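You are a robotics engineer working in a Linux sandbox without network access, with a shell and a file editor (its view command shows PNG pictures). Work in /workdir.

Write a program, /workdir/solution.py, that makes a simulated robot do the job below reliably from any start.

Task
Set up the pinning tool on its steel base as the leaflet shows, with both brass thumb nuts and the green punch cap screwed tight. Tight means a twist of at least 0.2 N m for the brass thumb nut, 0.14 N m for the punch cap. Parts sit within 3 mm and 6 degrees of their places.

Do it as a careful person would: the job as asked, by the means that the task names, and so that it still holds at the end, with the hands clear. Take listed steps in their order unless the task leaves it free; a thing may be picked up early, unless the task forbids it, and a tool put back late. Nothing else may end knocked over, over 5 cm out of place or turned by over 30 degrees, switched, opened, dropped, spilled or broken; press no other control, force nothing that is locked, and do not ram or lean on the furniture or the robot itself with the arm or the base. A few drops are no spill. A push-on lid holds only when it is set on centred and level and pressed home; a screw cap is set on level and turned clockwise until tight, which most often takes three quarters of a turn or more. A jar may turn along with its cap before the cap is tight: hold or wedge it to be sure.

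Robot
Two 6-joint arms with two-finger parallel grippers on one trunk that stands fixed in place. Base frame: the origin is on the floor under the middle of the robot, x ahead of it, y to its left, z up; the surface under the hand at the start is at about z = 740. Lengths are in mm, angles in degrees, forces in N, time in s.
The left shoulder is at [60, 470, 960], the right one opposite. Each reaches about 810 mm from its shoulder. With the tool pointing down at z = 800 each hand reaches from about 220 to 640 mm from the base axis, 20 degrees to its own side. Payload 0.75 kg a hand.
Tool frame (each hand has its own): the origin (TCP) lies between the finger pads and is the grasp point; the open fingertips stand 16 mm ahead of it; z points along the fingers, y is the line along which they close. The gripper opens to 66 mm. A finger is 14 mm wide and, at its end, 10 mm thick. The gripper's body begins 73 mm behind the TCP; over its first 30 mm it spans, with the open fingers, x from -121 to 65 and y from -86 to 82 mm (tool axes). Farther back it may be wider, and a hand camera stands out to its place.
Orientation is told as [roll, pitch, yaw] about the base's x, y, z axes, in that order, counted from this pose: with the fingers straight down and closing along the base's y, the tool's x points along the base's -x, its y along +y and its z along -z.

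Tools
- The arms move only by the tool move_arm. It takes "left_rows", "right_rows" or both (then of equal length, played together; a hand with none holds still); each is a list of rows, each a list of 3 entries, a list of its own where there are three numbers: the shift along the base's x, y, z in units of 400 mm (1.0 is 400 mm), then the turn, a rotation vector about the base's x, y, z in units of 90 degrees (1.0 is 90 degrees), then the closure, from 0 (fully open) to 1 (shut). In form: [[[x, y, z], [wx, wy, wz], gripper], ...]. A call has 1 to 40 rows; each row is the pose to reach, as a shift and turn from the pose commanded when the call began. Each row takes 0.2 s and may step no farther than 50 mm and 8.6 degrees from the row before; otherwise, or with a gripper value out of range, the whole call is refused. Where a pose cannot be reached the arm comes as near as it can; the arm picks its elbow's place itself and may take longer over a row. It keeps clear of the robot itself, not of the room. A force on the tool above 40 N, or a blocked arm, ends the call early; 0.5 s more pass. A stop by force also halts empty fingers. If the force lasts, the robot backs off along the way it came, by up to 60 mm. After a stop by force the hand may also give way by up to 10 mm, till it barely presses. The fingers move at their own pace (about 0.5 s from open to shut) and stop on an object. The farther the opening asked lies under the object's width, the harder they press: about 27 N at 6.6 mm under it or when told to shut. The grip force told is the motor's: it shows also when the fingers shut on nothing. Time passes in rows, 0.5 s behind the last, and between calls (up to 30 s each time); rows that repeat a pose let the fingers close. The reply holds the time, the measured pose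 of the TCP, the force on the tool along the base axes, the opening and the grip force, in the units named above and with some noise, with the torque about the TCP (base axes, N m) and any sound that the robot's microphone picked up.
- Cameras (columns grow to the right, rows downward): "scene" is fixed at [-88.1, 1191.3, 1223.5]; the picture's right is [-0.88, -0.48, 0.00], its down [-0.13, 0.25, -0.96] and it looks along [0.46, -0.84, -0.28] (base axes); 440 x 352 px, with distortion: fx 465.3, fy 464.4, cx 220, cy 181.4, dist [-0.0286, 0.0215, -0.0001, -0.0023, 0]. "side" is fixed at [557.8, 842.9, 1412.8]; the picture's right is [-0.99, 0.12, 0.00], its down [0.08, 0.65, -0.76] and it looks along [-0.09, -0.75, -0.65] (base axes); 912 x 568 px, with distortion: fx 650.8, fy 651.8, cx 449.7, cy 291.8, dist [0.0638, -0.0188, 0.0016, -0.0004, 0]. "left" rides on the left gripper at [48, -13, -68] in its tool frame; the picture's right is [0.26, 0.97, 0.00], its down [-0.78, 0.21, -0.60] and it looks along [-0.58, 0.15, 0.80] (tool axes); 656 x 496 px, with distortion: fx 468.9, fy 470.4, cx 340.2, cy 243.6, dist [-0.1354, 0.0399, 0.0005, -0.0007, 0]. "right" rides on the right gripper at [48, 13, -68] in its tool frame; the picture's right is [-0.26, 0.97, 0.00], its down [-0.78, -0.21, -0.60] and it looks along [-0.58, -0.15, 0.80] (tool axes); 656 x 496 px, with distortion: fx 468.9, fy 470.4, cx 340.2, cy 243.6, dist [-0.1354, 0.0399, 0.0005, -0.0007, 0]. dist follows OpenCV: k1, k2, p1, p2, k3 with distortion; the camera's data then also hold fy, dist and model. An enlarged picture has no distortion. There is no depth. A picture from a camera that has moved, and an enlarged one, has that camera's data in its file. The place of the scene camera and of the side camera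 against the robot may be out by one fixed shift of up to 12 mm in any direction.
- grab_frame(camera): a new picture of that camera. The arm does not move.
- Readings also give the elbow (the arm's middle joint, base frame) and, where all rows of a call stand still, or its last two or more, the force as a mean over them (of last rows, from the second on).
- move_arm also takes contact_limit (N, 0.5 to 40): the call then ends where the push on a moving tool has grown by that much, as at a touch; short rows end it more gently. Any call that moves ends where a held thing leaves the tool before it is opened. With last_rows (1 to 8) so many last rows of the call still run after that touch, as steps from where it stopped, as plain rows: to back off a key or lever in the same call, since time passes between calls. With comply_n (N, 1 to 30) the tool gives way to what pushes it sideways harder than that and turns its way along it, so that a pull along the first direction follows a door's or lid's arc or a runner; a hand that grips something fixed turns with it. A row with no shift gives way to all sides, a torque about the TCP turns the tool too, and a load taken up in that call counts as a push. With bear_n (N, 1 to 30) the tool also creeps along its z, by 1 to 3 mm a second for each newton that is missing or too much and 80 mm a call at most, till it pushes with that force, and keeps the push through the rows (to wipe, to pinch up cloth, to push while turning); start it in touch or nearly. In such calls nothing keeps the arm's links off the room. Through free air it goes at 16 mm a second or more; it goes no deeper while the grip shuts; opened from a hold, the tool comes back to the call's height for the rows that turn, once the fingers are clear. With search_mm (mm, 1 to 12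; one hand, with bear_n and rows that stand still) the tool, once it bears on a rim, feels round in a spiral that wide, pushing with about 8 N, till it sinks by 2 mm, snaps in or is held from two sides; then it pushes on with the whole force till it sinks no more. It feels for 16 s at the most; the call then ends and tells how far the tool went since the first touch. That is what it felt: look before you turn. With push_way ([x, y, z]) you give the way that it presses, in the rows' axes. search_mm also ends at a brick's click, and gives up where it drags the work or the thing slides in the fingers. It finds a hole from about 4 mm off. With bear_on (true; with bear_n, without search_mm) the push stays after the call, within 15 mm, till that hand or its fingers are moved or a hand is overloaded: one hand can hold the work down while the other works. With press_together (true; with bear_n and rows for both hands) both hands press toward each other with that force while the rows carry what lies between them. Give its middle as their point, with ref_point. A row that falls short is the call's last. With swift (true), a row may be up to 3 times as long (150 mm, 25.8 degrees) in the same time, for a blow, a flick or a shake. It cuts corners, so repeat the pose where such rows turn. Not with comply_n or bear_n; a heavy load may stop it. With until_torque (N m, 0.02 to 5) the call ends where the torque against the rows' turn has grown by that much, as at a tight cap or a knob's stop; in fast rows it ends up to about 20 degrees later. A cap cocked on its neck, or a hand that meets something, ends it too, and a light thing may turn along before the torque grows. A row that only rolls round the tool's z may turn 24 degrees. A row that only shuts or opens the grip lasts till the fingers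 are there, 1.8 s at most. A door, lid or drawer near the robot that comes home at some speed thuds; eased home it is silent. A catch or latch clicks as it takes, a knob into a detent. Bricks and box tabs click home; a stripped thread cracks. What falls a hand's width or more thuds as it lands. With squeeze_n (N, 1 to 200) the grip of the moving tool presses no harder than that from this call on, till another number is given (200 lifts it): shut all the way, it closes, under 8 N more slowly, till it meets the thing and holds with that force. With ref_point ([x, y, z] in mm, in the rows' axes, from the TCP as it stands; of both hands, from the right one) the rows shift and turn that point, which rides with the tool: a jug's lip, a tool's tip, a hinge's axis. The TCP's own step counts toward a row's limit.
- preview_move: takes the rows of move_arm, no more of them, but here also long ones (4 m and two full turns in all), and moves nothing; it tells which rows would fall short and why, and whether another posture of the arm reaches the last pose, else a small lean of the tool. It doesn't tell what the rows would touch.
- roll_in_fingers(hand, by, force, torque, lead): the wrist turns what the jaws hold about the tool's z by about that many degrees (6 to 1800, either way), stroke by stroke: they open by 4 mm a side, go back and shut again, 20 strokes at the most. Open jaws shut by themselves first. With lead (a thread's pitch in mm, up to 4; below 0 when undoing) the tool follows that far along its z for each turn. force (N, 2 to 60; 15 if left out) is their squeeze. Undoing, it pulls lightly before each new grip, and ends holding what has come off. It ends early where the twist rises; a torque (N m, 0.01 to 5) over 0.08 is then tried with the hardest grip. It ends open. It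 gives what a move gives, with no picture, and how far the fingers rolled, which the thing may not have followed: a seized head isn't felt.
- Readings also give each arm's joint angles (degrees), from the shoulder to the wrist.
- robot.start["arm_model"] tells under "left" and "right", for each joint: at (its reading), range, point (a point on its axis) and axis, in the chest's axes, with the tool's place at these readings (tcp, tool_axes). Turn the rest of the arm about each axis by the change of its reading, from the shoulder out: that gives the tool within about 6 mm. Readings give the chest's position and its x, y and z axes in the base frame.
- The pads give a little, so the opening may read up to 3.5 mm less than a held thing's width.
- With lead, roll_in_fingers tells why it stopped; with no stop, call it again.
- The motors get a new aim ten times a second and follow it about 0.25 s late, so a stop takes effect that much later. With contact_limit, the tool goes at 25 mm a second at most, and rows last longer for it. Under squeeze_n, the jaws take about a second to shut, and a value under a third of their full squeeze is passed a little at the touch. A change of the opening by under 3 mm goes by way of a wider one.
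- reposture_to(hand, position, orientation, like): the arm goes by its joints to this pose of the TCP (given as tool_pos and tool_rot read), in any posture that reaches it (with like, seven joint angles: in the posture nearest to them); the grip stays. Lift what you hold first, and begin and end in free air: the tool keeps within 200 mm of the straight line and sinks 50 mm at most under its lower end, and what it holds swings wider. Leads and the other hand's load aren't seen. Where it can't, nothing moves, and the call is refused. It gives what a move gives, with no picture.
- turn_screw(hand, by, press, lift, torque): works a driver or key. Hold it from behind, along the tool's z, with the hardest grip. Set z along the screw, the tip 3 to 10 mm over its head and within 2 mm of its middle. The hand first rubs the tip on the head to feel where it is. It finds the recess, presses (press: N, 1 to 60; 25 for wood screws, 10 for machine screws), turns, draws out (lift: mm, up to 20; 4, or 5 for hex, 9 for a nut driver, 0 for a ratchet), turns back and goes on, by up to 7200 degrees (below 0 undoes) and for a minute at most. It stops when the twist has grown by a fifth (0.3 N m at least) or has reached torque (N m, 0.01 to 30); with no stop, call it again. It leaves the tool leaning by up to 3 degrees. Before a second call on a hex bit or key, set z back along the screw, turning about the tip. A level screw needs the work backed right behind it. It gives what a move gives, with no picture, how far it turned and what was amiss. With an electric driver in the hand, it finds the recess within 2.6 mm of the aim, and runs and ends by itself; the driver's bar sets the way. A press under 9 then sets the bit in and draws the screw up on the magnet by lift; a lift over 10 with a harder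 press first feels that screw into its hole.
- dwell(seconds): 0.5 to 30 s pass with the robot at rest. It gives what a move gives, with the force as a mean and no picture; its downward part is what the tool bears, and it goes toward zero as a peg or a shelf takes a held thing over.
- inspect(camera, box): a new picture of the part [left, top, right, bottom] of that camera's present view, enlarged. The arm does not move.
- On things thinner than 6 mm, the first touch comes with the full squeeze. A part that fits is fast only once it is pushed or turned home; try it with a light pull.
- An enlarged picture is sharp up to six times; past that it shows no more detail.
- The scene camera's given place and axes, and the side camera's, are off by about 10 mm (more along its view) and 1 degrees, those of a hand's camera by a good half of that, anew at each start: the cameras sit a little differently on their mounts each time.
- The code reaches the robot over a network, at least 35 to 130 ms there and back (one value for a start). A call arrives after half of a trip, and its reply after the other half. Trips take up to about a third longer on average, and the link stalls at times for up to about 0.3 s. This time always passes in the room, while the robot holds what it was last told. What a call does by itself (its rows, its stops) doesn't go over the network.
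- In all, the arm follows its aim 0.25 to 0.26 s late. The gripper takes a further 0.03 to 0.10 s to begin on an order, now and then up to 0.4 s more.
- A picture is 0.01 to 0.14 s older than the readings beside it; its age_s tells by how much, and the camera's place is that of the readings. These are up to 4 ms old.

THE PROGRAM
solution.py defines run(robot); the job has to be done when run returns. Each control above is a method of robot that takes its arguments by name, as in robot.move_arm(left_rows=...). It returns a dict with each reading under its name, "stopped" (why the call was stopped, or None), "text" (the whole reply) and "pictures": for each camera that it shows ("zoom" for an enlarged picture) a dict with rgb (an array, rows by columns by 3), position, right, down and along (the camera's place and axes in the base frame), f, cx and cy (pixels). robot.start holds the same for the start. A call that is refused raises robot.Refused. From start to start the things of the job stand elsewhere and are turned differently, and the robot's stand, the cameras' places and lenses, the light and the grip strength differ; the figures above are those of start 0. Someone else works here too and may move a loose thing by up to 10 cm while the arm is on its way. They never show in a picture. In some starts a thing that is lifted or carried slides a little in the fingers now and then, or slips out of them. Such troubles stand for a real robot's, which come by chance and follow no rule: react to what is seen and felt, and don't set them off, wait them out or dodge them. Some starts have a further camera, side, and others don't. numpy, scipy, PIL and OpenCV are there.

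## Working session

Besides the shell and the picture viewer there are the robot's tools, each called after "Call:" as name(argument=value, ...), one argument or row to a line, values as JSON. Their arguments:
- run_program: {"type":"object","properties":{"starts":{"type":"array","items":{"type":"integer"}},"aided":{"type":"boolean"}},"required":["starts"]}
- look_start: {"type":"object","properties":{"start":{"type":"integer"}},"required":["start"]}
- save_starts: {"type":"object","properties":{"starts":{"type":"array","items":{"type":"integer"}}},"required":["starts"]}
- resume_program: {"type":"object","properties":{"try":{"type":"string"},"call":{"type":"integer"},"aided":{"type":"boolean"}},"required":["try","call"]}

Start 0 reads:
t: 0.0
left_tool_pos: [381.2, 169.2, 986.2]
left_tool_rot: [0.8, 0.9, -0.2]
left_ft_force: [0.0, 0.5, -0.6]
left_wrist_torque: [-0.03, 0.0, -0.01]
left_width: 66.2
left_gripper_force: 0.0
left_joint angles: [43.1, 17.6, 0.0, 80.5, 0.0, 83.1, 42.9]
left_elbow: [170.1, 367.6, 1228.0]
right_tool_pos: [382.8, -163.5, 982.1]
right_tool_rot: [-0.9, 1.0, 0.3]
right_ft_force: [0.0, -0.3, -0.2]
right_wrist_torque: [-0.02, -0.02, -0.01]
right_width: 66.3
right_gripper_force: 0.0
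right_joint angles: [43.5, 18.8, 0.0, 79.5, 0.0, 83.1, 43.1]
right_elbow: [170.5, -363.8, 1226.8]
chest position: [0.0, -0.0, 960.0]
chest axes: [[1.0, 0.0, 0.0], [0.0, 1.0, 0.0], [0.0, 0.0, 1.0]]
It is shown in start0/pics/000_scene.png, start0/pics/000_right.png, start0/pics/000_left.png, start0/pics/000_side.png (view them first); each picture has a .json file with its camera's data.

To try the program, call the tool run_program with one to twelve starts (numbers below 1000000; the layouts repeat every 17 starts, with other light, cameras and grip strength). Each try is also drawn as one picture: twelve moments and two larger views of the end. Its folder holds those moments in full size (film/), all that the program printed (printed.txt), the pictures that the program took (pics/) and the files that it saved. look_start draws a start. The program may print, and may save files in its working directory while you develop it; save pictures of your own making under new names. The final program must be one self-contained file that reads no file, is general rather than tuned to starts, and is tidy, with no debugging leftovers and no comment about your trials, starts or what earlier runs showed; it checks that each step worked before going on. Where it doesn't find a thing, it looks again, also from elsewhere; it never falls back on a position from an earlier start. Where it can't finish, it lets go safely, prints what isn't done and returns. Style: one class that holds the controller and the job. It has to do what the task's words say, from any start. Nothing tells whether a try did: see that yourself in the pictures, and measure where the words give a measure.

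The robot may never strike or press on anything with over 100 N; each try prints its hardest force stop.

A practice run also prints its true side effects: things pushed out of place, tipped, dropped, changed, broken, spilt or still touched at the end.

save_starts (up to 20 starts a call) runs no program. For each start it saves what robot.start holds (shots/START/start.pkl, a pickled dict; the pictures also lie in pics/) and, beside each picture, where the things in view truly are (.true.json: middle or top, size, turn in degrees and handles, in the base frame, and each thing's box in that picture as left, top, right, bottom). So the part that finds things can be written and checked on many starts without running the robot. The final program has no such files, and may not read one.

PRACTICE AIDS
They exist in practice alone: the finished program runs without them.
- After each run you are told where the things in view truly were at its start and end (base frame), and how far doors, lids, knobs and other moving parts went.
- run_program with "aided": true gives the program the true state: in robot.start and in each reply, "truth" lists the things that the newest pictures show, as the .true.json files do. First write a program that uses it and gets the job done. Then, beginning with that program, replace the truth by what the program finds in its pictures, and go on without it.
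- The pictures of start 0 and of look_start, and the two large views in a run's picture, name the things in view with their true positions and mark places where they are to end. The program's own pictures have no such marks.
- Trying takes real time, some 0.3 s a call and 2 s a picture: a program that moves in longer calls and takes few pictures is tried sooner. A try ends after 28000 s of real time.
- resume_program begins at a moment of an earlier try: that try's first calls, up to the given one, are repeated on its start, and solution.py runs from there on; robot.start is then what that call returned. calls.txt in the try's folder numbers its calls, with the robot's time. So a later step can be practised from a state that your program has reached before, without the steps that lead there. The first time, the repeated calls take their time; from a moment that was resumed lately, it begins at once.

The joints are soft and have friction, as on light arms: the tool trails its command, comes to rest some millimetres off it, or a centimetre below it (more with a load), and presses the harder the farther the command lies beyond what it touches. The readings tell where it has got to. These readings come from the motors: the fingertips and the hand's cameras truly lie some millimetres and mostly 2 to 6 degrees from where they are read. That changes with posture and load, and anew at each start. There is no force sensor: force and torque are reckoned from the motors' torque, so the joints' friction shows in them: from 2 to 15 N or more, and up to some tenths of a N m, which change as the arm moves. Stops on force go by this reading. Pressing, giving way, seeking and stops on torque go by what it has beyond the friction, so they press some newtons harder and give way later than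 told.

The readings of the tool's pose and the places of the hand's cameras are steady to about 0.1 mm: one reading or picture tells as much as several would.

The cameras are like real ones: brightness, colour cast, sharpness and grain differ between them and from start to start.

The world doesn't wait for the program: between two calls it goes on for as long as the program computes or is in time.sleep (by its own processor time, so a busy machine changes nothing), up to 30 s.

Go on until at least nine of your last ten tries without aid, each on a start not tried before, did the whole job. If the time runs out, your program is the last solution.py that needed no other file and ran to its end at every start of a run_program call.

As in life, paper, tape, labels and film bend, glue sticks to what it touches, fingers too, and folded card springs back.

```bash
cd /workdir; ls -laR . | head -50; cat start0/pics/*.json; nproc; free -g; python3 -V; pip list 2>/dev/null
```

```text
.:
total 16
drwxr-xr-x  4 agent agent 4096 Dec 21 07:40 .
drwxr-xr-x 22 root  root  4096 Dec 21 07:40 ..
drwxr-xr-x  2 agent agent 4096 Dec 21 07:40 pics
drwxr-xr-x  3 agent agent 4096 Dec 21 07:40 start0

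./pics:
total 8
drwxr-xr-x 2 agent agent 4096 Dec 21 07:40 .
drwxr-xr-x 4 agent agent 4096 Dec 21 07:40 ..

./start0:
total 12
drwxr-xr-x 3 agent agent 4096 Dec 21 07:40 .
drwxr-xr-x 4 agent agent 4096 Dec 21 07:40 ..
drwxr-xr-x 2 agent agent 4096 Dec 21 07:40 pics

./start0/pics:
total 1680
drwxr-xr-x 2 agent agent   4096 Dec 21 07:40 .
drwxr-xr-x 3 agent agent   4096 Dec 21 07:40 ..
-rw-r--r-- 1 agent agent    273 Jan  1  1970 000_left.json
-rw-r--r-- 1 agent agent 385081 Jan  1  1970 000_left.png
-rw-r--r-- 1 agent agent    277 Jan  1  1970 000_right.json
-rw-r--r-- 1 agent agent 391989 Jan  1  1970 000_right.png
-rw-r--r-- 1 agent agent    277 Jan  1  1970 000_scene.json
-rw-r--r-- 1 agent agent 232203 Jan  1  1970 000_scene.png
-rw-r--r-- 1 agent agent    273 Jan  1  1970 000_side.json
-rw-r--r-- 1 agent agent 677879 Jan  1  1970 000_side.png
{"position": [334.8, 156.3, 1054.1], "right": [-0.2515, 0.9677, 0.0175], "down": [0.7852, 0.1935, 0.5882], "along": [0.5658, 0.1617, -0.8086], "f": 468.9, "cx": 340.2, "cy": 243.6, "fy": 470.4, "dist": [-0.1354, 0.0399, 0.0005, -0.0007, 0], "model": "radial", "age_s": 0.1}{"position": [336.5, -149.9, 1050.9], "right": [0.2513, 0.9677, -0.0192], "down": [0.7861, -0.1925, 0.5873], "along": [0.5646, -0.1628, -0.8091], "f": 468.9, "cx": 340.2, "cy": 243.6, "fy": 470.4, "dist": [-0.1354, 0.0399, 0.0005, -0.0007, 0], "model": "radial", "age_s": 0.09}{"position": [-88.1, 1191.3, 1223.5], "right": [-0.8779, -0.4789, 0.0], "down": [-0.1337, 0.2452, -0.9602], "along": [0.4598, -0.843, -0.2793], "f": 465.3, "cx": 220.0, "cy": 181.4, "fy": 464.4, "dist": [-0.0286, 0.0215, -0.0001, -0.0023, 0], "model": "radial", "age_s": 0.096}{"position": [557.8, 842.9, 1412.8], "right": [-0.9929, 0.1189, 0.0], "down": [0.0776, 0.6485, -0.7572], "along":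 [-0.09, -0.7518, -0.6532], "f": 650.8, "cx": 449.7, "cy": 291.8, "fy": 651.8, "dist": [0.0638, -0.0188, 0.0016, -0.0004, 0], "model": "radial", "age_s": 0.088}2
               total        used        free      shared  buff/cache   available
Mem:               3           0           3           0           0           3
Swap:              0           0           0
Python 3.13.15
```

View /workdir/start0/pics/000_scene.png

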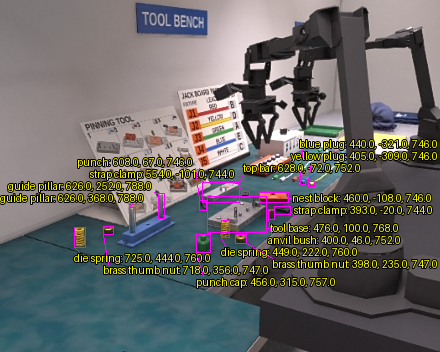

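View /workdir/start0/pics/000_side.png

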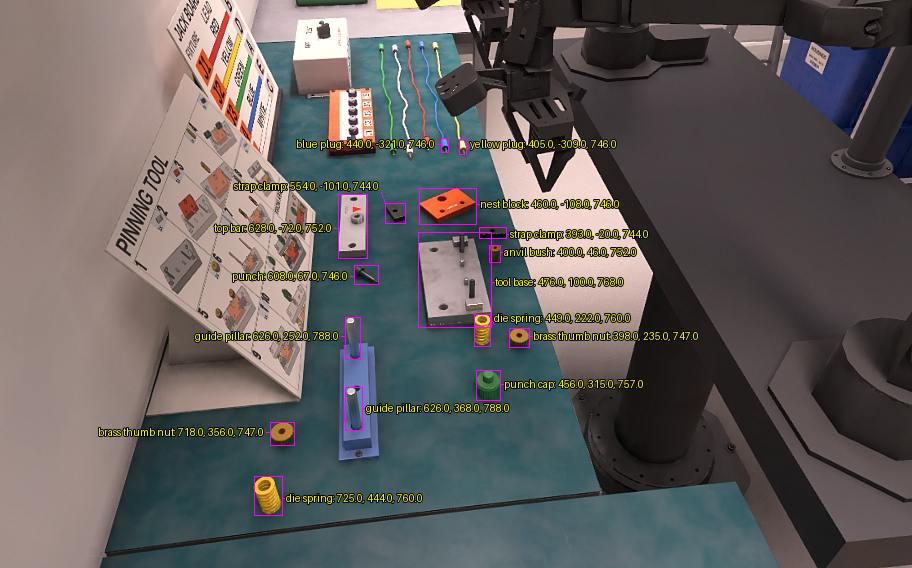

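View /workdir/start0/pics/000_left.png

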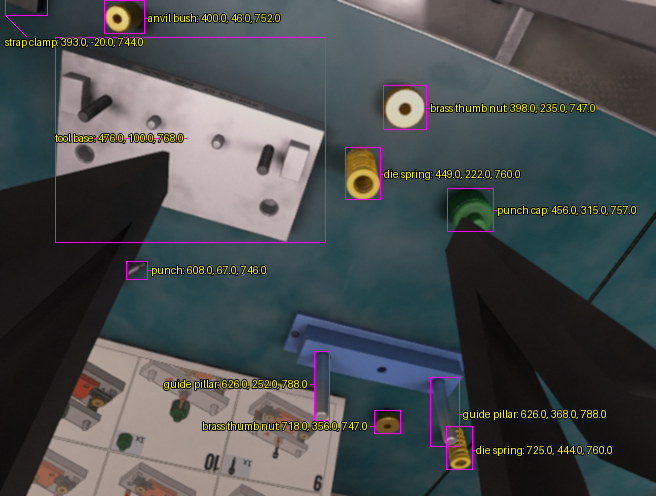

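View /workdir/start0/pics/000_right.png

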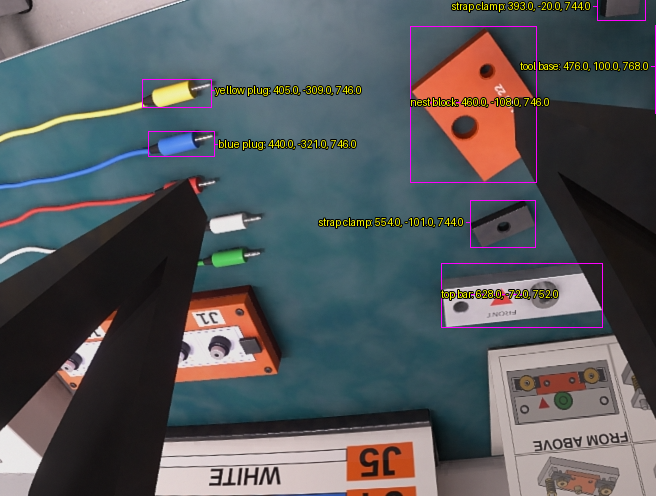

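Call:
save_starts(
  starts=[0,1,2,3,4,5,6,7,8,9,10,11,12,13,14,15,16],
)

```text
shots/0: start.pkl, pics/000_scene.true.json, pics/000_right.true.json, pics/000_left.true.json, pics/000_side.true.json
shots/1: start.pkl, pics/000_scene.true.json, pics/000_right.true.json, pics/000_left.true.json, pics/000_side.true.json
shots/2: start.pkl, pics/000_scene.true.json, pics/000_right.true.json, pics/000_left.true.json, pics/000_side.true.json
shots/3: start.pkl, pics/000_scene.true.json, pics/000_right.true.json, pics/000_left.true.json, pics/000_side.true.json
shots/4: start.pkl, pics/000_scene.true.json, pics/000_right.true.json, pics/000_left.true.json, pics/000_side.true.json
shots/5: start.pkl, pics/000_scene.true.json, pics/000_right.true.json, pics/000_left.true.json, pics/000_side.true.json
shots/6: start.pkl, pics/000_scene.true.json, pics/000_right.true.json, pics/000_left.true.json, pics/000_side.true.json
shots/7: start.pkl, pics/000_scene.true.json, pics/000_right.true.json, pics/000_left.true.json, pics/000_side.true.json
shots/8: start.pkl, pics/000_scene.true.json, pics/000_right.true.json, pics/000_left.true.json, pics/000_side.true.json
shots/9: start.pkl, pics/000_scene.true.json, pics/000_right.true.json, pics/000_left.true.json, pics/000_side.true.json
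shots/10: start.pkl, pics/000_scene.true.json, pics/000_right.true.json, pics/000_left.true.json, pics/000_side.true.json
shots/11: start.pkl, pics/000_scene.true.json, pics/000_right.true.json, pics/000_left.true.json, pics/000_side.true.json
shots/12: start.pkl, pics/000_scene.true.json, pics/000_right.true.json, pics/000_left.true.json, pics/000_side.true.json
shots/13: start.pkl, pics/000_scene.true.json, pics/000_right.true.json, pics/000_left.true.json, pics/000_side.true.json
shots/14: start.pkl, pics/000_scene.true.json, pics/000_right.true.json, pics/000_left.true.json, pics/000_side.true.json
shots/15: start.pkl, pics/000_scene.true.json, pics/000_right.true.json, pics/000_left.true.json, pics/000_side.true.json
shots/16: start.pkl, pics/000_scene.true.json, pics/000_right.true.json, pics/000_left.true.json, pics/000_side.true.json
```

```bash
cd /workdir; ls -R shots | head -40; python3 -c "
import cv2, scipy, numpy, PIL; print(cv2.__version__, scipy.__version__, numpy.__version__, PIL.__version__)"; python3 -c "import matplotlib"; python3 -c "import torch"; which gcc g++ cc; python3 -c "
import pkgutil; print([m.name for m in pkgutil.iter_modules() if 'site-packages' in str(getattr(m.module_finder,'path',''))])"
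```

```text
shots:
0
1
10
11
12
13
14
15
16
2
3
4
5
6
7
8
9

shots/0:
pics
start.pkl

shots/0/pics:
000_left.json
000_left.png
000_left.true.json
000_right.json
000_right.png
000_right.true.json
000_scene.json
000_scene.png
000_scene.true.json
000_side.json
000_side.png
000_side.true.json

shots/1:
pics
start.pkl
4.12.0 1.16.1 2.3.5 12.3.0
['OpenGL', 'PIL', 'absl', 'etils', 'fsspec', 'glfw', 'importlib_resources', 'mujoco', 'numpy', 'scipy', 'typing_extensions', 'zipp']Traceback (most recent call last):
  File "<string>", line 1, in <module>
    import matplotlib
ModuleNotFoundError: No module named 'matplotlib'
Traceback (most recent call last):
  File "<string>", line 1, in <module>
    import torch
ModuleNotFoundError: No module named 'torch'
which: no gcc in (/usr/local/sbin:/usr/local/bin:/usr/sbin:/usr/bin:/sbin:/bin)
which: no g++ in (/usr/local/sbin:/usr/local/bin:/usr/sbin:/usr/bin:/sbin:/bin)
which: no cc in (/usr/local/sbin:/usr/local/bin:/usr/sbin:/usr/bin:/sbin:/bin)
```

```bash
cd /workdir; cat shots/0/pics/000_side.true.json; echo; python3 -c "
import pickle
d=pickle.load(open('shots/0/start.pkl','rb'))
for k,v in d.items():
    if k=='pictures':
        for c,p in v.items(): print(c,{a:(b if a!='rgb' else b.shape) for a,b in p.items()})
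    else: print(k,v)
"
```

```text
{"time_s": 0.0, "things": [{"name": "tool base", "centre": [476.0, 100.0, 768.0], "size": [176.0, 92.0, 56.0], "yaw": -90.0, "tilt": 0, "foot_top_z": [740.0, 796.0], "box": [418, 232, 491, 327]}, {"name": "nest block", "centre": [460.0, -108.0, 746.0], "size": [84.0, 58.0, 12.0], "yaw": -151.0, "tilt": 0, "foot_top_z": [740.0, 752.0], "box": [419, 188, 476, 224]}, {"name": "anvil bush", "centre": [400.0, 46.0, 752.0], "size": [16.0, 16.0, 24.0], "yaw": 151.0, "tilt": 0, "foot_top_z": [740.0, 764.0], "box": [489, 245, 500, 262]}, {"name": "strap clamp", "centre": [554.0, -101.0, 744.0], "size": [44.0, 20.0, 9.0], "yaw": 108.0, "tilt": 0, "foot_top_z": [740.0, 749.0], "box": [385, 203, 405, 223]}, {"name": "guide pillar", "centre": [626.0, 368.0, 788.0], "size": [12.0, 12.0, 85.0], "yaw": -90.0, "tilt": 0, "foot_top_z": [746.0, 831.0], "box": [345, 387, 362, 430]}, {"name": "die spring", "centre": [725.0, 444.0, 760.0], "size": [22.0, 21.0, 40.0], "yaw": 57.0, "tilt": 0, "foot_top_z": [740.0, 780.0], "box": [254, 476, 282, 515]}, {"name": "strap clamp", "centre": [393.0, -20.0, 744.0], "size": [44.0, 20.0, 9.0], "yaw": -4.0, "tilt": 0, "foot_top_z": [740.0, 749.0], "box": [479, 227, 506, 238]}, {"name": "guide pillar", "centre": [626.0, 252.0, 788.0], "size": [12.0, 12.0, 85.0], "yaw": -90.0, "tilt": 0, "foot_top_z": [746.0, 831.0], "box": [345, 317, 360, 359]}, {"name": "die spring", "centre": [449.0, 222.0, 760.0], "size": [22.0, 21.0, 40.0], "yaw": 41.0, "tilt": 0, "foot_top_z": [740.0, 780.0], "box": [474, 314, 490, 346]}, {"name": "top bar", "centre": [628.0, -72.0, 752.0], "size": [164.0, 44.0, 24.0], "yaw": -92.0, "tilt": 0, "foot_top_z": [740.0, 764.0], "box": [338, 194, 367, 258]}, {"name": "punch", "centre": [608.0, 67.0, 746.0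], "size": [15.0, 15.0, 44.0], "yaw": 46.0, "tilt": 82, "foot_top_z": [735.0, 756.0], "box": [354, 265, 378, 284]}, {"name": "brass thumb nut", "centre": [718.0, 356.0, 747.0], "size": [28.0, 28.0, 15.0], "yaw": -101.0, "tilt": 0, "foot_top_z": [740.0, 755.0], "box": [270, 422, 294, 445]}, {"name": "brass thumb nut", "centre": [398.0, 235.0, 747.0], "size": [28.0, 28.0, 15.0], "yaw": 66.0, "tilt": 0, "foot_top_z": [740.0, 755.0], "box": [509, 328, 529, 347]}, {"name": "punch cap", "centre": [456.0, 315.0, 757.0], "size": [32.0, 32.0, 35.0], "yaw": 75.0, "tilt": 0, "foot_top_z": [740.0, 775.0], "box": [476, 370, 500, 400]}, {"name": "yellow plug", "centre": [405.0, -309.0, 746.0], "size": [12.0, 12.0, 52.0], "yaw": 0.0, "tilt": 90, "foot_top_z": [739.0, 753.0], "box": [459, 139, 466, 154]}, {"name": "blue plug", "centre": [440.0, -321.0, 746.0], "size": [12.0, 12.0, 52.0], "yaw": 0.0, "tilt": 90, "foot_top_z": [739.0, 753.0], "box": [441, 138, 448, 152]}]}
stopped None
text t: 0.0
left_tool_pos: [381.2, 169.2, 986.2]
left_tool_rot: [0.8, 0.9, -0.2]
left_ft_force: [0.0, 0.5, -0.6]
left_wrist_torque: [-0.03, 0.0, -0.01]
left_width: 66.2
left_gripper_force: 0.0
left_joint angles: [43.1, 17.6, 0.0, 80.5, 0.0, 83.1, 42.9]
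left_elbow: [170.1, 367.6, 1228.0]
right_tool_pos: [382.8, -163.5, 982.1]
right_tool_rot: [-0.9, 1.0, 0.3]
right_ft_force: [0.0, -0.3, -0.2]
right_wrist_torque: [-0.02, -0.02, -0.01]
right_width: 66.3
right_gripper_force: 0.0
right_joint angles: [43.5, 18.8, 0.0, 79.5, 0.0, 83.1, 43.1]
right_elbow: [170.5, -363.8, 1226.8]
chest position: [0.0, -0.0, 960.0]
chest axes: [[1.0, 0.0, 0.0], [0.0, 1.0, 0.0], [0.0, 0.0, 1.0]]
t 0.0
left_tool_pos [381.2, 169.2, 986.2]
left_tool_rot [0.8, 0.9, -0.2]
left_ft_force [0.0, 0.5, -0.6]
left_wrist_torque [-0.03, 0.0, -0.01]
left_width 66.2
left_gripper_force 0.0
left_joint angles [43.1, 17.6, 0.0, 80.5, 0.0, 83.1, 42.9]
left_elbow [170.1, 367.6, 1228.0]
right_tool_pos [382.8, -163.5, 982.1]
right_tool_rot [-0.9, 1.0, 0.3]
right_ft_force [0.0, -0.3, -0.2]
right_wrist_torque [-0.02, -0.02, -0.01]
right_width 66.3
right_gripper_force 0.0
right_joint angles [43.5, 18.8, 0.0, 79.5, 0.0, 83.1, 43.1]
right_elbow [170.5, -363.8, 1226.8]
chest position [0.0, -0.0, 960.0]
chest axes [[1.0, 0.0, 0.0], [0.0, 1.0, 0.0], [0.0, 0.0, 1.0]]
scene {'position': array([ -88.1, 1191.3, 1223.5]), 'right': array([-0.8779, -0.4789,  0.    ]), 'down': array([-0.1337,  0.2452, -0.9602]), 'along': array([ 0.4598, -0.843 , -0.2793]), 'f': 465.3, 'cx': 220.0, 'cy': 181.4, 'fy': 464.4, 'dist': array([-0.0286,  0.0215, -0.0001, -0.0023,  0.    ]), 'model': 'radial', 'age_s': 0.096, 'rgb': (352, 440, 3)}
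right {'position': array([ 336.5, -149.9, 1050.9]), 'right': array([ 0.2513,  0.9677, -0.0192]), 'down': array([ 0.7861, -0.1925,  0.5873]), 'along': array([ 0.5646, -0.1628, -0.8091]), 'f': 468.9, 'cx': 340.2, 'cy': 243.6, 'fy': 470.4, 'dist': array([-0.1354,  0.0399,  0.0005, -0.0007,  0.    ]), 'model': 'radial', 'age_s': 0.09, 'rgb': (496, 656, 3)}
left {'position': array([ 334.8,  156.3, 1054.1]), 'right': array([-0.2515,  0.9677,  0.0175]), 'down': array([0.7852, 0.1935, 0.5882]), 'along': array([ 0.5658,  0.1617, -0.8086]), 'f': 468.9, 'cx': 340.2, 'cy': 243.6, 'fy': 470.4, 'dist': array([-0.1354,  0.0399,  0.0005, -0.0007,  0.    ]), 'model': 'radial', 'age_s': 0.1, 'rgb': (496, 656, 3)}
side {'position': array([ 557.8,  842.9, 1412.8]), 'right': array([-0.9929,  0.1189,  0.    ]), 'down': array([ 0.0776,  0.6485, -0.7572]), 'along': array([-0.09  , -0.7518, -0.6532]), 'f': 650.8, 'cx': 449.7, 'cy': 291.8, 'fy': 651.8, 'dist': array([ 0.0638, -0.0188,  0.0016, -0.0004,  0.    ]), 'model': 'radial', 'age_s': 0.088, 'rgb': (568, 912, 3)}
arm_model {'left': {'at': [43.11, 17.57, 0.0, 80.52, 0.03, 83.14, 42.86], 'range': [[-175.0, 175.0], [-104.0, 70.0], [0.0, 0.0], [2.0, 178.0], [-175.0, 175.0], [-105.0, 126.0], [-175.0, 175.0]], 'point': [[60.0, 470.0, -48.0], [60.0, 470.0, 0.0], [60.0, 470.0, 0.0], [167.6, 369.3, 268.0], [312.1, 234.0, 239.8], [384.4, 166.3, 225.8], [382.7, 167.9, 121.0]], 'axis': [[0.0, 0.0, -1.0], [0.6833, 0.7301, 0.0], [0.0, 0.0, 0.0], [0.6833, 0.7301, 0.0], [-0.7228, 0.6765, 0.1409], [0.6833, 0.7301, -0.0005], [0.0161, -0.0144, 0.9998]], 'slides': [False, False, False, False, False, False, False], 'tcp': [381.3, 169.2, 26.1], 'tool_axes': [[-0.9999, 0.0034, 0.0154], [0.0036, 0.9999, 0.0143], [-0.0153, 0.0144, -0.9998]]}, 'right': {'at': [43.48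, 18.77, 0.0, 79.49, 0.04, 83.08, 43.11], 'range': [[-175.0, 175.0], [-104.0, 70.0], [0.0, 0.0], [2.0, 178.0], [-175.0, 175.0], [-105.0, 126.0], [-175.0, 175.0]], 'point': [[60.0, -470.0, -48.1], [60.0, -470.0, 0.0], [60.0, -470.0, 0.0], [170.9, -364.8, 264.9], [314.6, -228.6, 236.2], [386.4, -160.5, 221.8], [384.5, -162.1, 117.1]], 'axis': [[0.0, 0.0, 1.0], [-0.6881, 0.7256, 0.0], [0.0, 0.0, 0.0], [-0.6881, 0.7256, 0.0], [0.7181, 0.681, -0.1436], [-0.688, 0.7257, 0.0007], [-0.0174, -0.0156, -0.9997]], 'slides': [False, False, False, False, False, False, False], 'tcp': [383.0, -163.6, 22.1], 'tool_axes': [[-0.9998, -0.0054, 0.0167], [-0.0056, 0.9999, -0.0155], [-0.0167, -0.0156, -0.9997]]}}
```

```bash
cd /workdir; python3 -c "
import json,glob
for s in range(17):
    seen={}
    for c in ['side','scene','left','right']:
        try: t=json.load(open(f'shots/{s}/pics/000_{c}.true.json'))
        except Exception as e: print(e); continue
        for o in (t if isinstance(t,list) else t['things']):
            k=json.dumps({a:b for a,b in o.items() if a!='box'})
            seen[k]=1
    print('---',s)
    for k in sorted(seen): 
        if 'plug' not in k: print(k)
" | head -120
```

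```text
--- 0
{"name": "anvil bush", "centre": [400.0, 46.0, 752.0], "size": [16.0, 16.0, 24.0], "yaw": 151.0, "tilt": 0, "foot_top_z": [740.0, 764.0]}
{"name": "brass thumb nut", "centre": [398.0, 235.0, 747.0], "size": [28.0, 28.0, 15.0], "yaw": 66.0, "tilt": 0, "foot_top_z": [740.0, 755.0]}
{"name": "brass thumb nut", "centre": [718.0, 356.0, 747.0], "size": [28.0, 28.0, 15.0], "yaw": -101.0, "tilt": 0, "foot_top_z": [740.0, 755.0]}
{"name": "die spring", "centre": [449.0, 222.0, 760.0], "size": [22.0, 21.0, 40.0], "yaw": 41.0, "tilt": 0, "foot_top_z": [740.0, 780.0]}
{"name": "die spring", "centre": [725.0, 444.0, 760.0], "size": [22.0, 21.0, 40.0], "yaw": 57.0, "tilt": 0, "foot_top_z": [740.0, 780.0]}
{"name": "guide pillar", "centre": [626.0, 252.0, 788.0], "size": [12.0, 12.0, 85.0], "yaw": -90.0, "tilt": 0, "foot_top_z": [746.0, 831.0]}
{"name": "guide pillar", "centre": [626.0, 368.0, 788.0], "size": [12.0, 12.0, 85.0], "yaw": -90.0, "tilt": 0, "foot_top_z": [746.0, 831.0]}
{"name": "nest block", "centre": [460.0, -108.0, 746.0], "size": [84.0, 58.0, 12.0], "yaw": -151.0, "tilt": 0, "foot_top_z": [740.0, 752.0]}
{"name": "punch cap", "centre": [456.0, 315.0, 757.0], "size": [32.0, 32.0, 35.0], "yaw": 75.0, "tilt": 0, "foot_top_z": [740.0, 775.0]}
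{"name": "punch", "centre": [608.0, 67.0, 746.0], "size": [15.0, 15.0, 44.0], "yaw": 46.0, "tilt": 82, "foot_top_z": [735.0, 756.0]}
{"name": "strap clamp", "centre": [393.0, -20.0, 744.0], "size": [44.0, 20.0, 9.0], "yaw": -4.0, "tilt": 0, "foot_top_z": [740.0, 749.0]}
{"name": "strap clamp", "centre": [554.0, -101.0, 744.0], "size": [44.0, 20.0, 9.0], "yaw": 108.0, "tilt": 0, "foot_top_z": [740.0, 749.0]}
{"name": "tool base", "centre": [476.0, 100.0, 768.0], "size": [176.0, 92.0, 56.0], "yaw": -90.0, "tilt": 0, "foot_top_z": [740.0, 796.0]}
{"name": "top bar", "centre": [628.0, -72.0, 752.0], "size": [164.0, 44.0, 24.0], "yaw": -92.0, "tilt": 0, "foot_top_z": [740.0, 764.0]}
--- 1
{"name": "anvil bush", "centre": [615.0, 342.0, 752.0], "size": [16.0, 16.0, 24.0], "yaw": -175.0, "tilt": 0, "foot_top_z": [740.0, 764.0]}
{"name": "brass thumb nut", "centre": [386.0, 368.0, 747.0], "size": [28.0, 28.0, 15.0], "yaw": -149.0, "tilt": 0, "foot_top_z": [740.0, 755.0]}
{"name": "brass thumb nut", "centre": [496.0, -24.0, 747.0], "size": [28.0, 28.0, 15.0], "yaw": -168.0, "tilt": 0, "foot_top_z": [740.0, 755.0]}
{"name": "die spring", "centre": [479.0, 421.0, 760.0], "size": [22.0, 21.0, 40.0], "yaw": -175.0, "tilt": 0, "foot_top_z": [740.0, 780.0]}
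{"name": "die spring", "centre": [590.0, 233.0, 760.0], "size": [22.0, 21.0, 40.0], "yaw": -83.0, "tilt": 0, "foot_top_z": [740.0, 780.0]}
{"name": "guide pillar", "centre": [576.0, 302.0, 788.0], "size": [12.0, 12.0, 85.0], "yaw": -90.0, "tilt": 0, "foot_top_z": [746.0, 831.0]}
{"name": "guide pillar", "centre": [576.0, 418.0, 788.0], "size": [12.0, 12.0, 85.0], "yaw": -90.0, "tilt": 0, "foot_top_z": [746.0, 831.0]}
{"name": "nest block", "centre": [423.0, -67.0, 746.0], "size": [84.0, 58.0, 12.0], "yaw": 103.0, "tilt": 0, "foot_top_z": [740.0, 752.0]}
{"name": "punch cap", "centre": [320.0, 386.0, 757.0], "size": [32.0, 32.0, 35.0], "yaw": -96.0, "tilt": 0, "foot_top_z": [740.0, 775.0]}
{"name": "punch", "centre": [466.0, 296.0, 746.0], "size": [15.0, 15.0, 44.0], "yaw": -58.0, "tilt": 82, "foot_top_z": [734.0, 757.0]}
{"name": "strap clamp", "centre": [317.0, 182.0, 744.0], "size": [44.0, 20.0, 9.0], "yaw": 86.0, "tilt": 0, "foot_top_z": [740.0, 749.0]}
{"name": "strap clamp", "centre": [450.0, -186.0, 744.0], "size": [44.0, 20.0, 9.0], "yaw": -51.0, "tilt": 0, "foot_top_z": [740.0, 749.0]}
{"name": "tool base", "centre": [455.0, 145.0, 768.0], "size": [176.0, 92.0, 56.0], "yaw": -62.0, "tilt": 0, "foot_top_z": [740.0, 796.0]}
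{"name": "top bar", "centre": [568.0, -119.0, 752.0], "size": [164.0, 44.0, 24.0], "yaw": -90.0, "tilt": 0, "foot_top_z": [740.0, 764.0]}
--- 2
{"name": "anvil bush", "centre": [342.0, -13.0, 752.0], "size": [16.0, 16.0, 24.0], "yaw": -1.0, "tilt": 0, "foot_top_z": [740.0, 764.0]}
{"name": "brass thumb nut", "centre": [397.0, 264.0, 747.0], "size": [28.0, 28.0, 15.0], "yaw": 164.0, "tilt": 0, "foot_top_z": [740.0, 755.0]}
{"name": "brass thumb nut", "centre": [596.0, 48.0, 747.0], "size": [28.0, 28.0, 15.0], "yaw": -119.0, "tilt": 0, "foot_top_z": [740.0, 755.0]}
{"name": "die spring", "centre": [350.0, 269.0, 760.0], "size": [22.0, 21.0, 40.0], "yaw": 87.0, "tilt": 0, "foot_top_z": [740.0, 780.0]}
{"name": "die spring", "centre": [506.0, 200.0, 760.0], "size": [22.0, 21.0, 40.0], "yaw": 165.0, "tilt": 0, "foot_top_z": [740.0, 780.0]}
{"name": "guide pillar", "centre": [576.0, 152.0, 788.0], "size": [12.0, 12.0, 85.0], "yaw": -90.0, "tilt": 0, "foot_top_z": [746.0, 831.0]}
{"name": "guide pillar", "centre": [576.0, 268.0, 788.0], "size": [12.0, 12.0, 85.0], "yaw": -90.0, "tilt": 0, "foot_top_z": [746.0, 831.0]}
{"name": "nest block", "centre": [355.0, -211.0, 746.0], "size": [84.0, 58.0, 12.0], "yaw": 99.0, "tilt": 0, "foot_top_z": [740.0, 752.0]}
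{"name": "punch cap", "centre": [522.0, -44.0, 757.0], "size": [32.0, 32.0, 35.0], "yaw": 44.0, "tilt": 0, "foot_top_z": [740.0, 775.0]}
{"name": "punch", "centre": [329.0, 88.0, 746.0], "size": [15.0, 15.0, 44.0], "yaw": -71.0, "tilt": 82, "foot_top_z": [734.0, 757.0]}
{"name": "strap clamp", "centre": [371.0, -322.0, 744.0], "size": [44.0, 20.0, 9.0], "yaw": 94.0, "tilt": 0, "foot_top_z": [740.0, 749.0]}
{"name": "strap clamp", "centre": [486.0, -341.0, 744.0], "size": [44.0, 20.0, 9.0], "yaw": 81.0, "tilt": 0, "foot_top_z": [740.0, 749.0]}
{"name": "tool base", "centre": [426.0, 0.0, 768.0], "size": [176.0, 92.0, 56.0], "yaw": -90.0, "tilt": 0, "foot_top_z": [740.0, 796.0]}
{"name": "top bar", "centre": [495.0, -200.0, 752.0], "size": [164.0, 44.0, 24.0], "yaw": 94.0, "tilt": 0, "foot_top_z": [740.0, 764.0]}
--- 3
{"name": "anvil bush", "centre": [438.0, 431.0, 752.0], "size": [16.0, 16.0, 24.0], "yaw": -71.0, "tilt": 0, "foot_top_z": [740.0, 764.0]}
{"name": "brass thumb nut", "centre": [282.0, 267.0, 747.0], "size": [28.0, 28.0, 15.0], "yaw": -79.0, "tilt": 0, "foot_top_z": [740.0, 755.0]}
{"name": "brass thumb nut", "centre": [339.0, 208.0, 747.0], "size": [28.0, 28.0, 15.0], "yaw": -178.0, "tilt": 0, "foot_top_z": [740.0, 755.0]}
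{"name": "die spring", "centre": [276.0, 128.0, 760.0], "size": [22.0, 21.0, 40.0], "yaw": -156.0, "tilt": 0, "foot_top_z": [740.0, 780.0]}
{"name": "die spring", "centre": [411.0, 279.0, 760.0], "size": [22.0, 21.0, 40.0], "yaw": -170.0, "tilt": 0, "foot_top_z": [740.0, 780.0]}
{"name": "guide pillar", "centre": [476.0, 252.0, 788.0], "size": [12.0, 12.0, 85.0], "yaw": -90.0, "tilt": 0, "foot_top_z": [746.0, 831.0]}
{"name": "guide pillar", "centre": [476.0, 368.0, 788.0], "size": [12.0, 12.0, 85.0], "yaw": -90.0, "tilt": 0, "foot_top_z": [746.0, 831.0]}
{"name": "nest block", "centre": [313.0, -189.0, 746.0], "size": [84.0, 58.0, 12.0], "yaw": 111.0, "tilt": 0, "foot_top_z": [740.0, 752.0]}
{"name": "punch cap", "centre": [631.0, 400.0, 757.0], "size": [32.0, 32.0, 35.0], "yaw": 64.0, "tilt": 0, "foot_top_z": [740.0, 775.0]}
{"name": "punch", "centre": [319.0, 357.0, 746.0], "size": [15.0, 15.0, 44.0], "yaw": -1.0, "tilt": 82, "foot_top_z": [734.0, 757.0]}
{"name": "strap clamp", "centre": [282.0, -7.0, 744.0], "size": [44.0, 20.0, 9.0], "yaw": -93.0, "tilt": 0, "foot_top_z": [740.0, 749.0]}
{"name": "strap clamp", "centre": [434.0, -81.0, 744.0], "size": [44.0, 20.0, 9.0], "yaw": -135.0, "tilt": 0, "foot_top_z": [740.0, 749.0]}
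{"name": "tool base", "centre": [412.0, 84.0, 768.0], "size": [176.0, 92.0, 56.0], "yaw": 176.0, "tilt": 0, "foot_top_z": [740.0, 796.0]}
{"name": "top bar", "centre": [467.0, -193.0, 752.0], "size": [164.0, 44.0, 24.0], "yaw": 16.0, "tilt": 0, "foot_top_z": [740.0, 764.0]}
--- 4
{"name": "anvil bush", "centre": [346.0, 326.0, 752.0], "size": [16.0, 16.0, 24.0], "yaw": -137.0, "tilt": 0, "foot_top_z": [740.0, 764.0]}
{"name": "brass thumb nut", "centre": [293.0, 196.0, 747.0], "size": [28.0, 28.0, 15.0], "yaw": 36.0, "tilt": 0, "foot_top_z": [740.0, 755.0]}
{"name": "brass thumb nut", "centre": [508.0, 178.0, 747.0], "size": [28.0, 28.0, 15.0], "yaw": 0.0, "tilt": 0, "foot_top_z": [740.0, 755.0]}
{"name": "die spring", "centre": [411.0, 427.0, 760.0], "size": [22.0, 21.0, 40.0], "yaw": -89.0, "tilt": 0, "foot_top_z": [740.0, 780.0]}
{"name": "die spring", "centre": [562.0, 258.0, 760.0], "size": [22.0, 21.0, 40.0], "yaw": 161.0, "tilt": 0, "foot_top_z": [740.0, 780.0]}
{"name": "guide pillar", "centre": [526.0, 252.0, 788.0], "size": [12.0, 12.0, 85.0], "yaw": -90.0, "tilt": 0, "foot_top_z": [746.0, 831.0]}
{"name": "guide pillar", "centre": [526.0, 368.0, 788.0], "size": [12.0, 12.0, 85.0], "yaw": -90.0, "tilt": 0, "foot_top_z": [746.0, 831.0]}
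{"name": "nest block", "centre": [333.0, -172.0, 746.0], "size": [84.0, 58.0, 12.0], "yaw": -60.0, "tilt": 0, "foot_top_z": [740.0, 752.0]}
{"name": "punch cap", "centre": [713.0, 358.0, 757.0], "size": [32.0, 32.0, 35.0], "yaw": -77.0, "tilt": 0, "foot_top_z": [740.0, 775.0]}
{"name": "punch", "centre": [397.0, 175.0, 746.0], "size": [15.0, 15.0, 44.0], "yaw": 29.0, "tilt": 82, "foot_top_z": [735.0, 756.0]}
{"name": "strap clamp", "centre": [508.0, -118.0, 744.0], "size": [44.0, 20.0, 9.0], "yaw": -12.0, "tilt": 0, "foot_top_z": [740.0, 749.0]}
{"name": "strap clamp", "centre": [611.0, -182.0, 744.0], "size": [44.0, 20.0, 9.0], "yaw": -71.0, "tilt": 0, "foot_top_z": [740.0, 749.0]}
{"name": "tool base", "centre": [361.0, 10.0, 768.0], "size": [176.0, 92.0, 56.0], "yaw": 170.0, "tilt": 0, "foot_top_z": [740.0, 796.0]}
{"name": "top bar", "centre": [515.0, 60.0, 752.0], "size": [164.0, 44.0, 24.0], "yaw": -74.0, "tilt": 0, "foot_top_z": [740.0, 764.0]}
--- 5
{"name": "anvil bush", "centre": [483.0, 354.0, 752.0], "size": [16.0, 16.0, 24.0], "yaw": 57.0, "tilt": 0, "foot_top_z": [740.0, 764.0]}
{"name": "brass thumb nut", "centre": [331.0, 299.0, 747.0], "size": [28.0, 28.0, 15.0], "yaw": 120.0, "tilt": 0, "foot_top_z": [740.0, 755.0]}
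{"name": "brass thumb nut", "centre": [433.0, 236.0, 747.0], "size": [28.0, 28.0, 15.0], "yaw": -5.0, "tilt": 0, "foot_top_z": [740.0, 755.0]}
{"name": "die spring", "centre": [443.0, 496.0, 760.0], "size": [22.0, 21.0, 40.0], "yaw": 116.0, "tilt": 0, "foot_top_z": [740.0, 780.0]}
{"name": "die spring", "centre": [509.0, 239.0, 760.0], "size": [22.0, 21.0, 40.0], "yaw": 73.0, "tilt": 0, "foot_top_z": [740.0, 780.0]}
{"name": "guide pillar", "centre": [576.0, 302.0, 788.0], "size": [12.0, 12.0, 85.0], "yaw": -90.0, "tilt": 0, "foot_top_z": [746.0, 831.0]}
{"name": "guide pillar", "centre": [576.0, 418.0, 788.0], "size": [12.0, 12.0, 85.0], "yaw": -90.0, "tilt": 0, "foot_top_z": [746.0, 831.0]}
{"name": "nest block", "centre": [565.0, 26.0, 746.0], "size": [84.0, 58.0, 12.0], "yaw": -144.0, "tilt": 0, "foot_top_z": [740.0, 752.0]}
{"name": "punch cap", "centre": [388.0, 354.0, 757.0], "size": [32.0, 32.0, 35.0], "yaw": -176.0, "tilt": 0, "foot_top_z": [740.0, 775.0]}
{"name": "punch", "centre": [376.0, 212.0, 746.0], "size": [15.0, 15.0, 44.0], "yaw": 160.0, "tilt": 82, "foot_top_z": [735.0, 756.0]}
{"name": "strap clamp", "centre": [330.0, 145.0, 744.0], "size": [44.0, 20.0, 9.0], "yaw": 95.0, "tilt": 0, "foot_top_z": [740.0, 749.0]}
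{"name": "strap clamp", "centre": [473.0, -107.0, 744.0], "size": [44.0, 20.0, 9.0], "yaw": -38.0, "tilt": 0, "foot_top_z": [740.0, 749.0]}
{"name": "tool base", "centre": [427.0, 35.0, 768.0], "size": [176.0, 92.0, 56.0], "yaw": -101.0, "tilt": 0, "foot_top_z": [740.0, 796.0]}
{"name": "top bar", "centre": [621.0, -167.0, 752.0], "size": [164.0, 44.0, 24.0], "yaw": -158.0, "tilt": 0, "foot_top_z": [740.0, 764.0]}
--- 6
{"name": "anvil bush", "centre": [266.0, 223.0, 752.0], "size": [16.0, 16.0, 24.0], "yaw": 118.0, "tilt": 0, "foot_top_z": [740.0, 764.0]}
{"name": "brass thumb nut", "centre": [399.0, 342.0, 747.0], "size": [28.0, 28.0, 15.0], "yaw": 145.0, "tilt": 0, "foot_top_z": [740.0, 755.0]}
{"name": "brass thumb nut", "centre": [428.0, 463.0, 747.0], "size": [28.0, 28.0, 15.0], "yaw": 132.0, "tilt": 0, "foot_top_z": [740.0, 755.0]}
{"name": "die spring", "centre": [344.0, 333.0, 760.0], "size": [22.0, 21.0, 40.0], "yaw": -2.0, "tilt": 0, "foot_top_z": [740.0, 780.0]}
{"name": "die spring", "centre": [536.0, 486.0, 760.0], "size": [22.0, 21.0, 40.0], "yaw": -131.0, "tilt": 0, "foot_top_z": [740.0, 780.0]}
{"name": "guide pillar", "centre": [526.0, 302.0, 788.0], "size": [12.0, 12.0, 85.0], "yaw": -90.0, "tilt": 0, "foot_top_z": [746.0, 831.0]}
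{"name": "guide pillar", "centre": [526.0, 418.0, 788.0], "size": [12.0, 12.0, 85.0], "yaw": -90.0, "tilt": 0, "foot_top_z": [746.0, 831.0]}
{"name": "nest block", "centre": [415.0, 9.0, 746.0], "size": [84.0, 58.0, 12.0], "yaw": 71.0, "tilt": 0, "foot_top_z": [740.0, 752.0]}
{"name": "punch cap", "centre": [460.0, 347.0, 757.0], "size": [32.0, 32.0, 35.0], "yaw": 21.0, "tilt": 0, "foot_top_z": [740.0, 775.0]}
{"name": "punch", "centre": [314.0, 412.0, 746.0], "size": [15.0, 15.0, 44.0], "yaw": 145.0, "tilt": 82, "foot_top_z": [734.0, 757.0]}
{"name": "strap clamp", "centre": [338.0, 36.0, 744.0], "size": [44.0, 20.0, 9.0], "yaw": 92.0, "tilt": 0, "foot_top_z": [740.0, 749.0]}
{"name": "strap clamp", "centre": [526.0, -175.0, 744.0], "size": [44.0, 20.0, 9.0], "yaw": -92.0, "tilt": 0, "foot_top_z": [740.0, 749.0]}
{"name": "tool base", "centre": [383.0, 181.0, 768.0], "size": [176.0, 92.0, 56.0], "yaw": -92.0, "tilt": 0, "foot_top_z": [740.0, 796.0]}
{"name": "top bar", "centre": [515.0, -5.0, 752.0], "size": [164.0, 44.0, 24.0], "yaw": 102.0, "tilt": 0, "foot_top_z": [740.0, 764.0]}
--- 7
{"name": "anvil bush", "centre": [420.0, 181.0, 752.0], "size": [16.0, 16.0, 24.0], "yaw": 127.0, "tilt": 0, "foot_top_z": [740.0, 764.0]}
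{"name": "brass thumb nut", "centre": [493.0, 218.0, 747.0], "size": [28.0, 28.0, 15.0], "yaw": 177.0, "tilt": 0, "foot_top_z": [740.0, 755.0]}
{"name": "brass thumb nut", "centre": [635.0, -37.0, 747.0], "size": [28.0, 28.0, 15.0], "yaw": 57.0, "tilt": 0, "foot_top_z": [740.0, 755.0]}
{"name": "brown mailer right inner wall", "centre": [355.0, 806.0, 741.0], "handles": [[355.0, 783.0, 741.0]], "moves": "turns", "axis": [-1.0, 0.0, 0.0], "pivot": [355.0, 837.0, 741.0], "now": 0.0, "shut_open": [90.0, 0.0]}
{"name": "die spring", "centre": [540.0, 289.0, 760.0], "size": [22.0, 21.0, 40.0], "yaw": -101.0, "tilt": 0, "foot_top_z": [740.0, 780.0]}
{"name": "die spring", "centre": [548.0, 217.0, 760.0], "size": [22.0, 21.0, 40.0], "yaw": -143.0, "tilt": 0, "foot_top_z": [740.0, 780.0]}
{"name": "guide pillar", "centre": [626.0, 202.0, 788.0], "size": [12.0, 12.0, 85.0], "yaw": -90.0, "tilt": 0, "foot_top_z": [746.0, 831.0]}
{"name": "guide pillar", "centre": [626.0, 318.0, 788.0], "size": [12.0, 12.0, 85.0], "yaw": -90.0, "tilt": 0, "foot_top_z": [746.0, 831.0]}
{"name": "jack board", "centre": [335.0, 685.0, 748.0], "size": [38.0, 50.0, 17.0], "yaw": -98.0, "tilt": 0, "foot_top_z": [740.0, 757.0]}
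{"name": "nest block", "centre": [518.0, -252.0, 746.0], "size": [84.0, 58.0, 12.0], "yaw": -45.0, "tilt": 0, "foot_top_z": [740.0, 752.0]}
{"name": "punch cap", "centre": [610.0, 27.0, 757.0], "size": [32.0, 32.0, 35.0], "yaw": 71.0, "tilt": 0, "foot_top_z": [740.0, 775.0]}
{"name": "punch", "centre": [768.0, 359.0, 746.0], "size": [15.0, 15.0, 44.0], "yaw": -121.0, "tilt": 82, "foot_top_z": [735.0, 756.0]}
{"name": "strap clamp", "centre": [396.0, -73.0, 744.0], "size": [44.0, 20.0, 9.0], "yaw": -39.0, "tilt": 0, "foot_top_z": [740.0, 749.0]}
{"name": "strap clamp", "centre": [421.0, -201.0, 744.0], "size": [44.0, 20.0, 9.0], "yaw": -77.0, "tilt": 0, "foot_top_z": [740.0, 749.0]}Traceback (most recent call last):
  File "<string>", line 13, in <module>
    if 'plug' not in k: print(k)
                        ~~~~~^^^
BrokenPipeError: [Errno 32] Broken pipe
```

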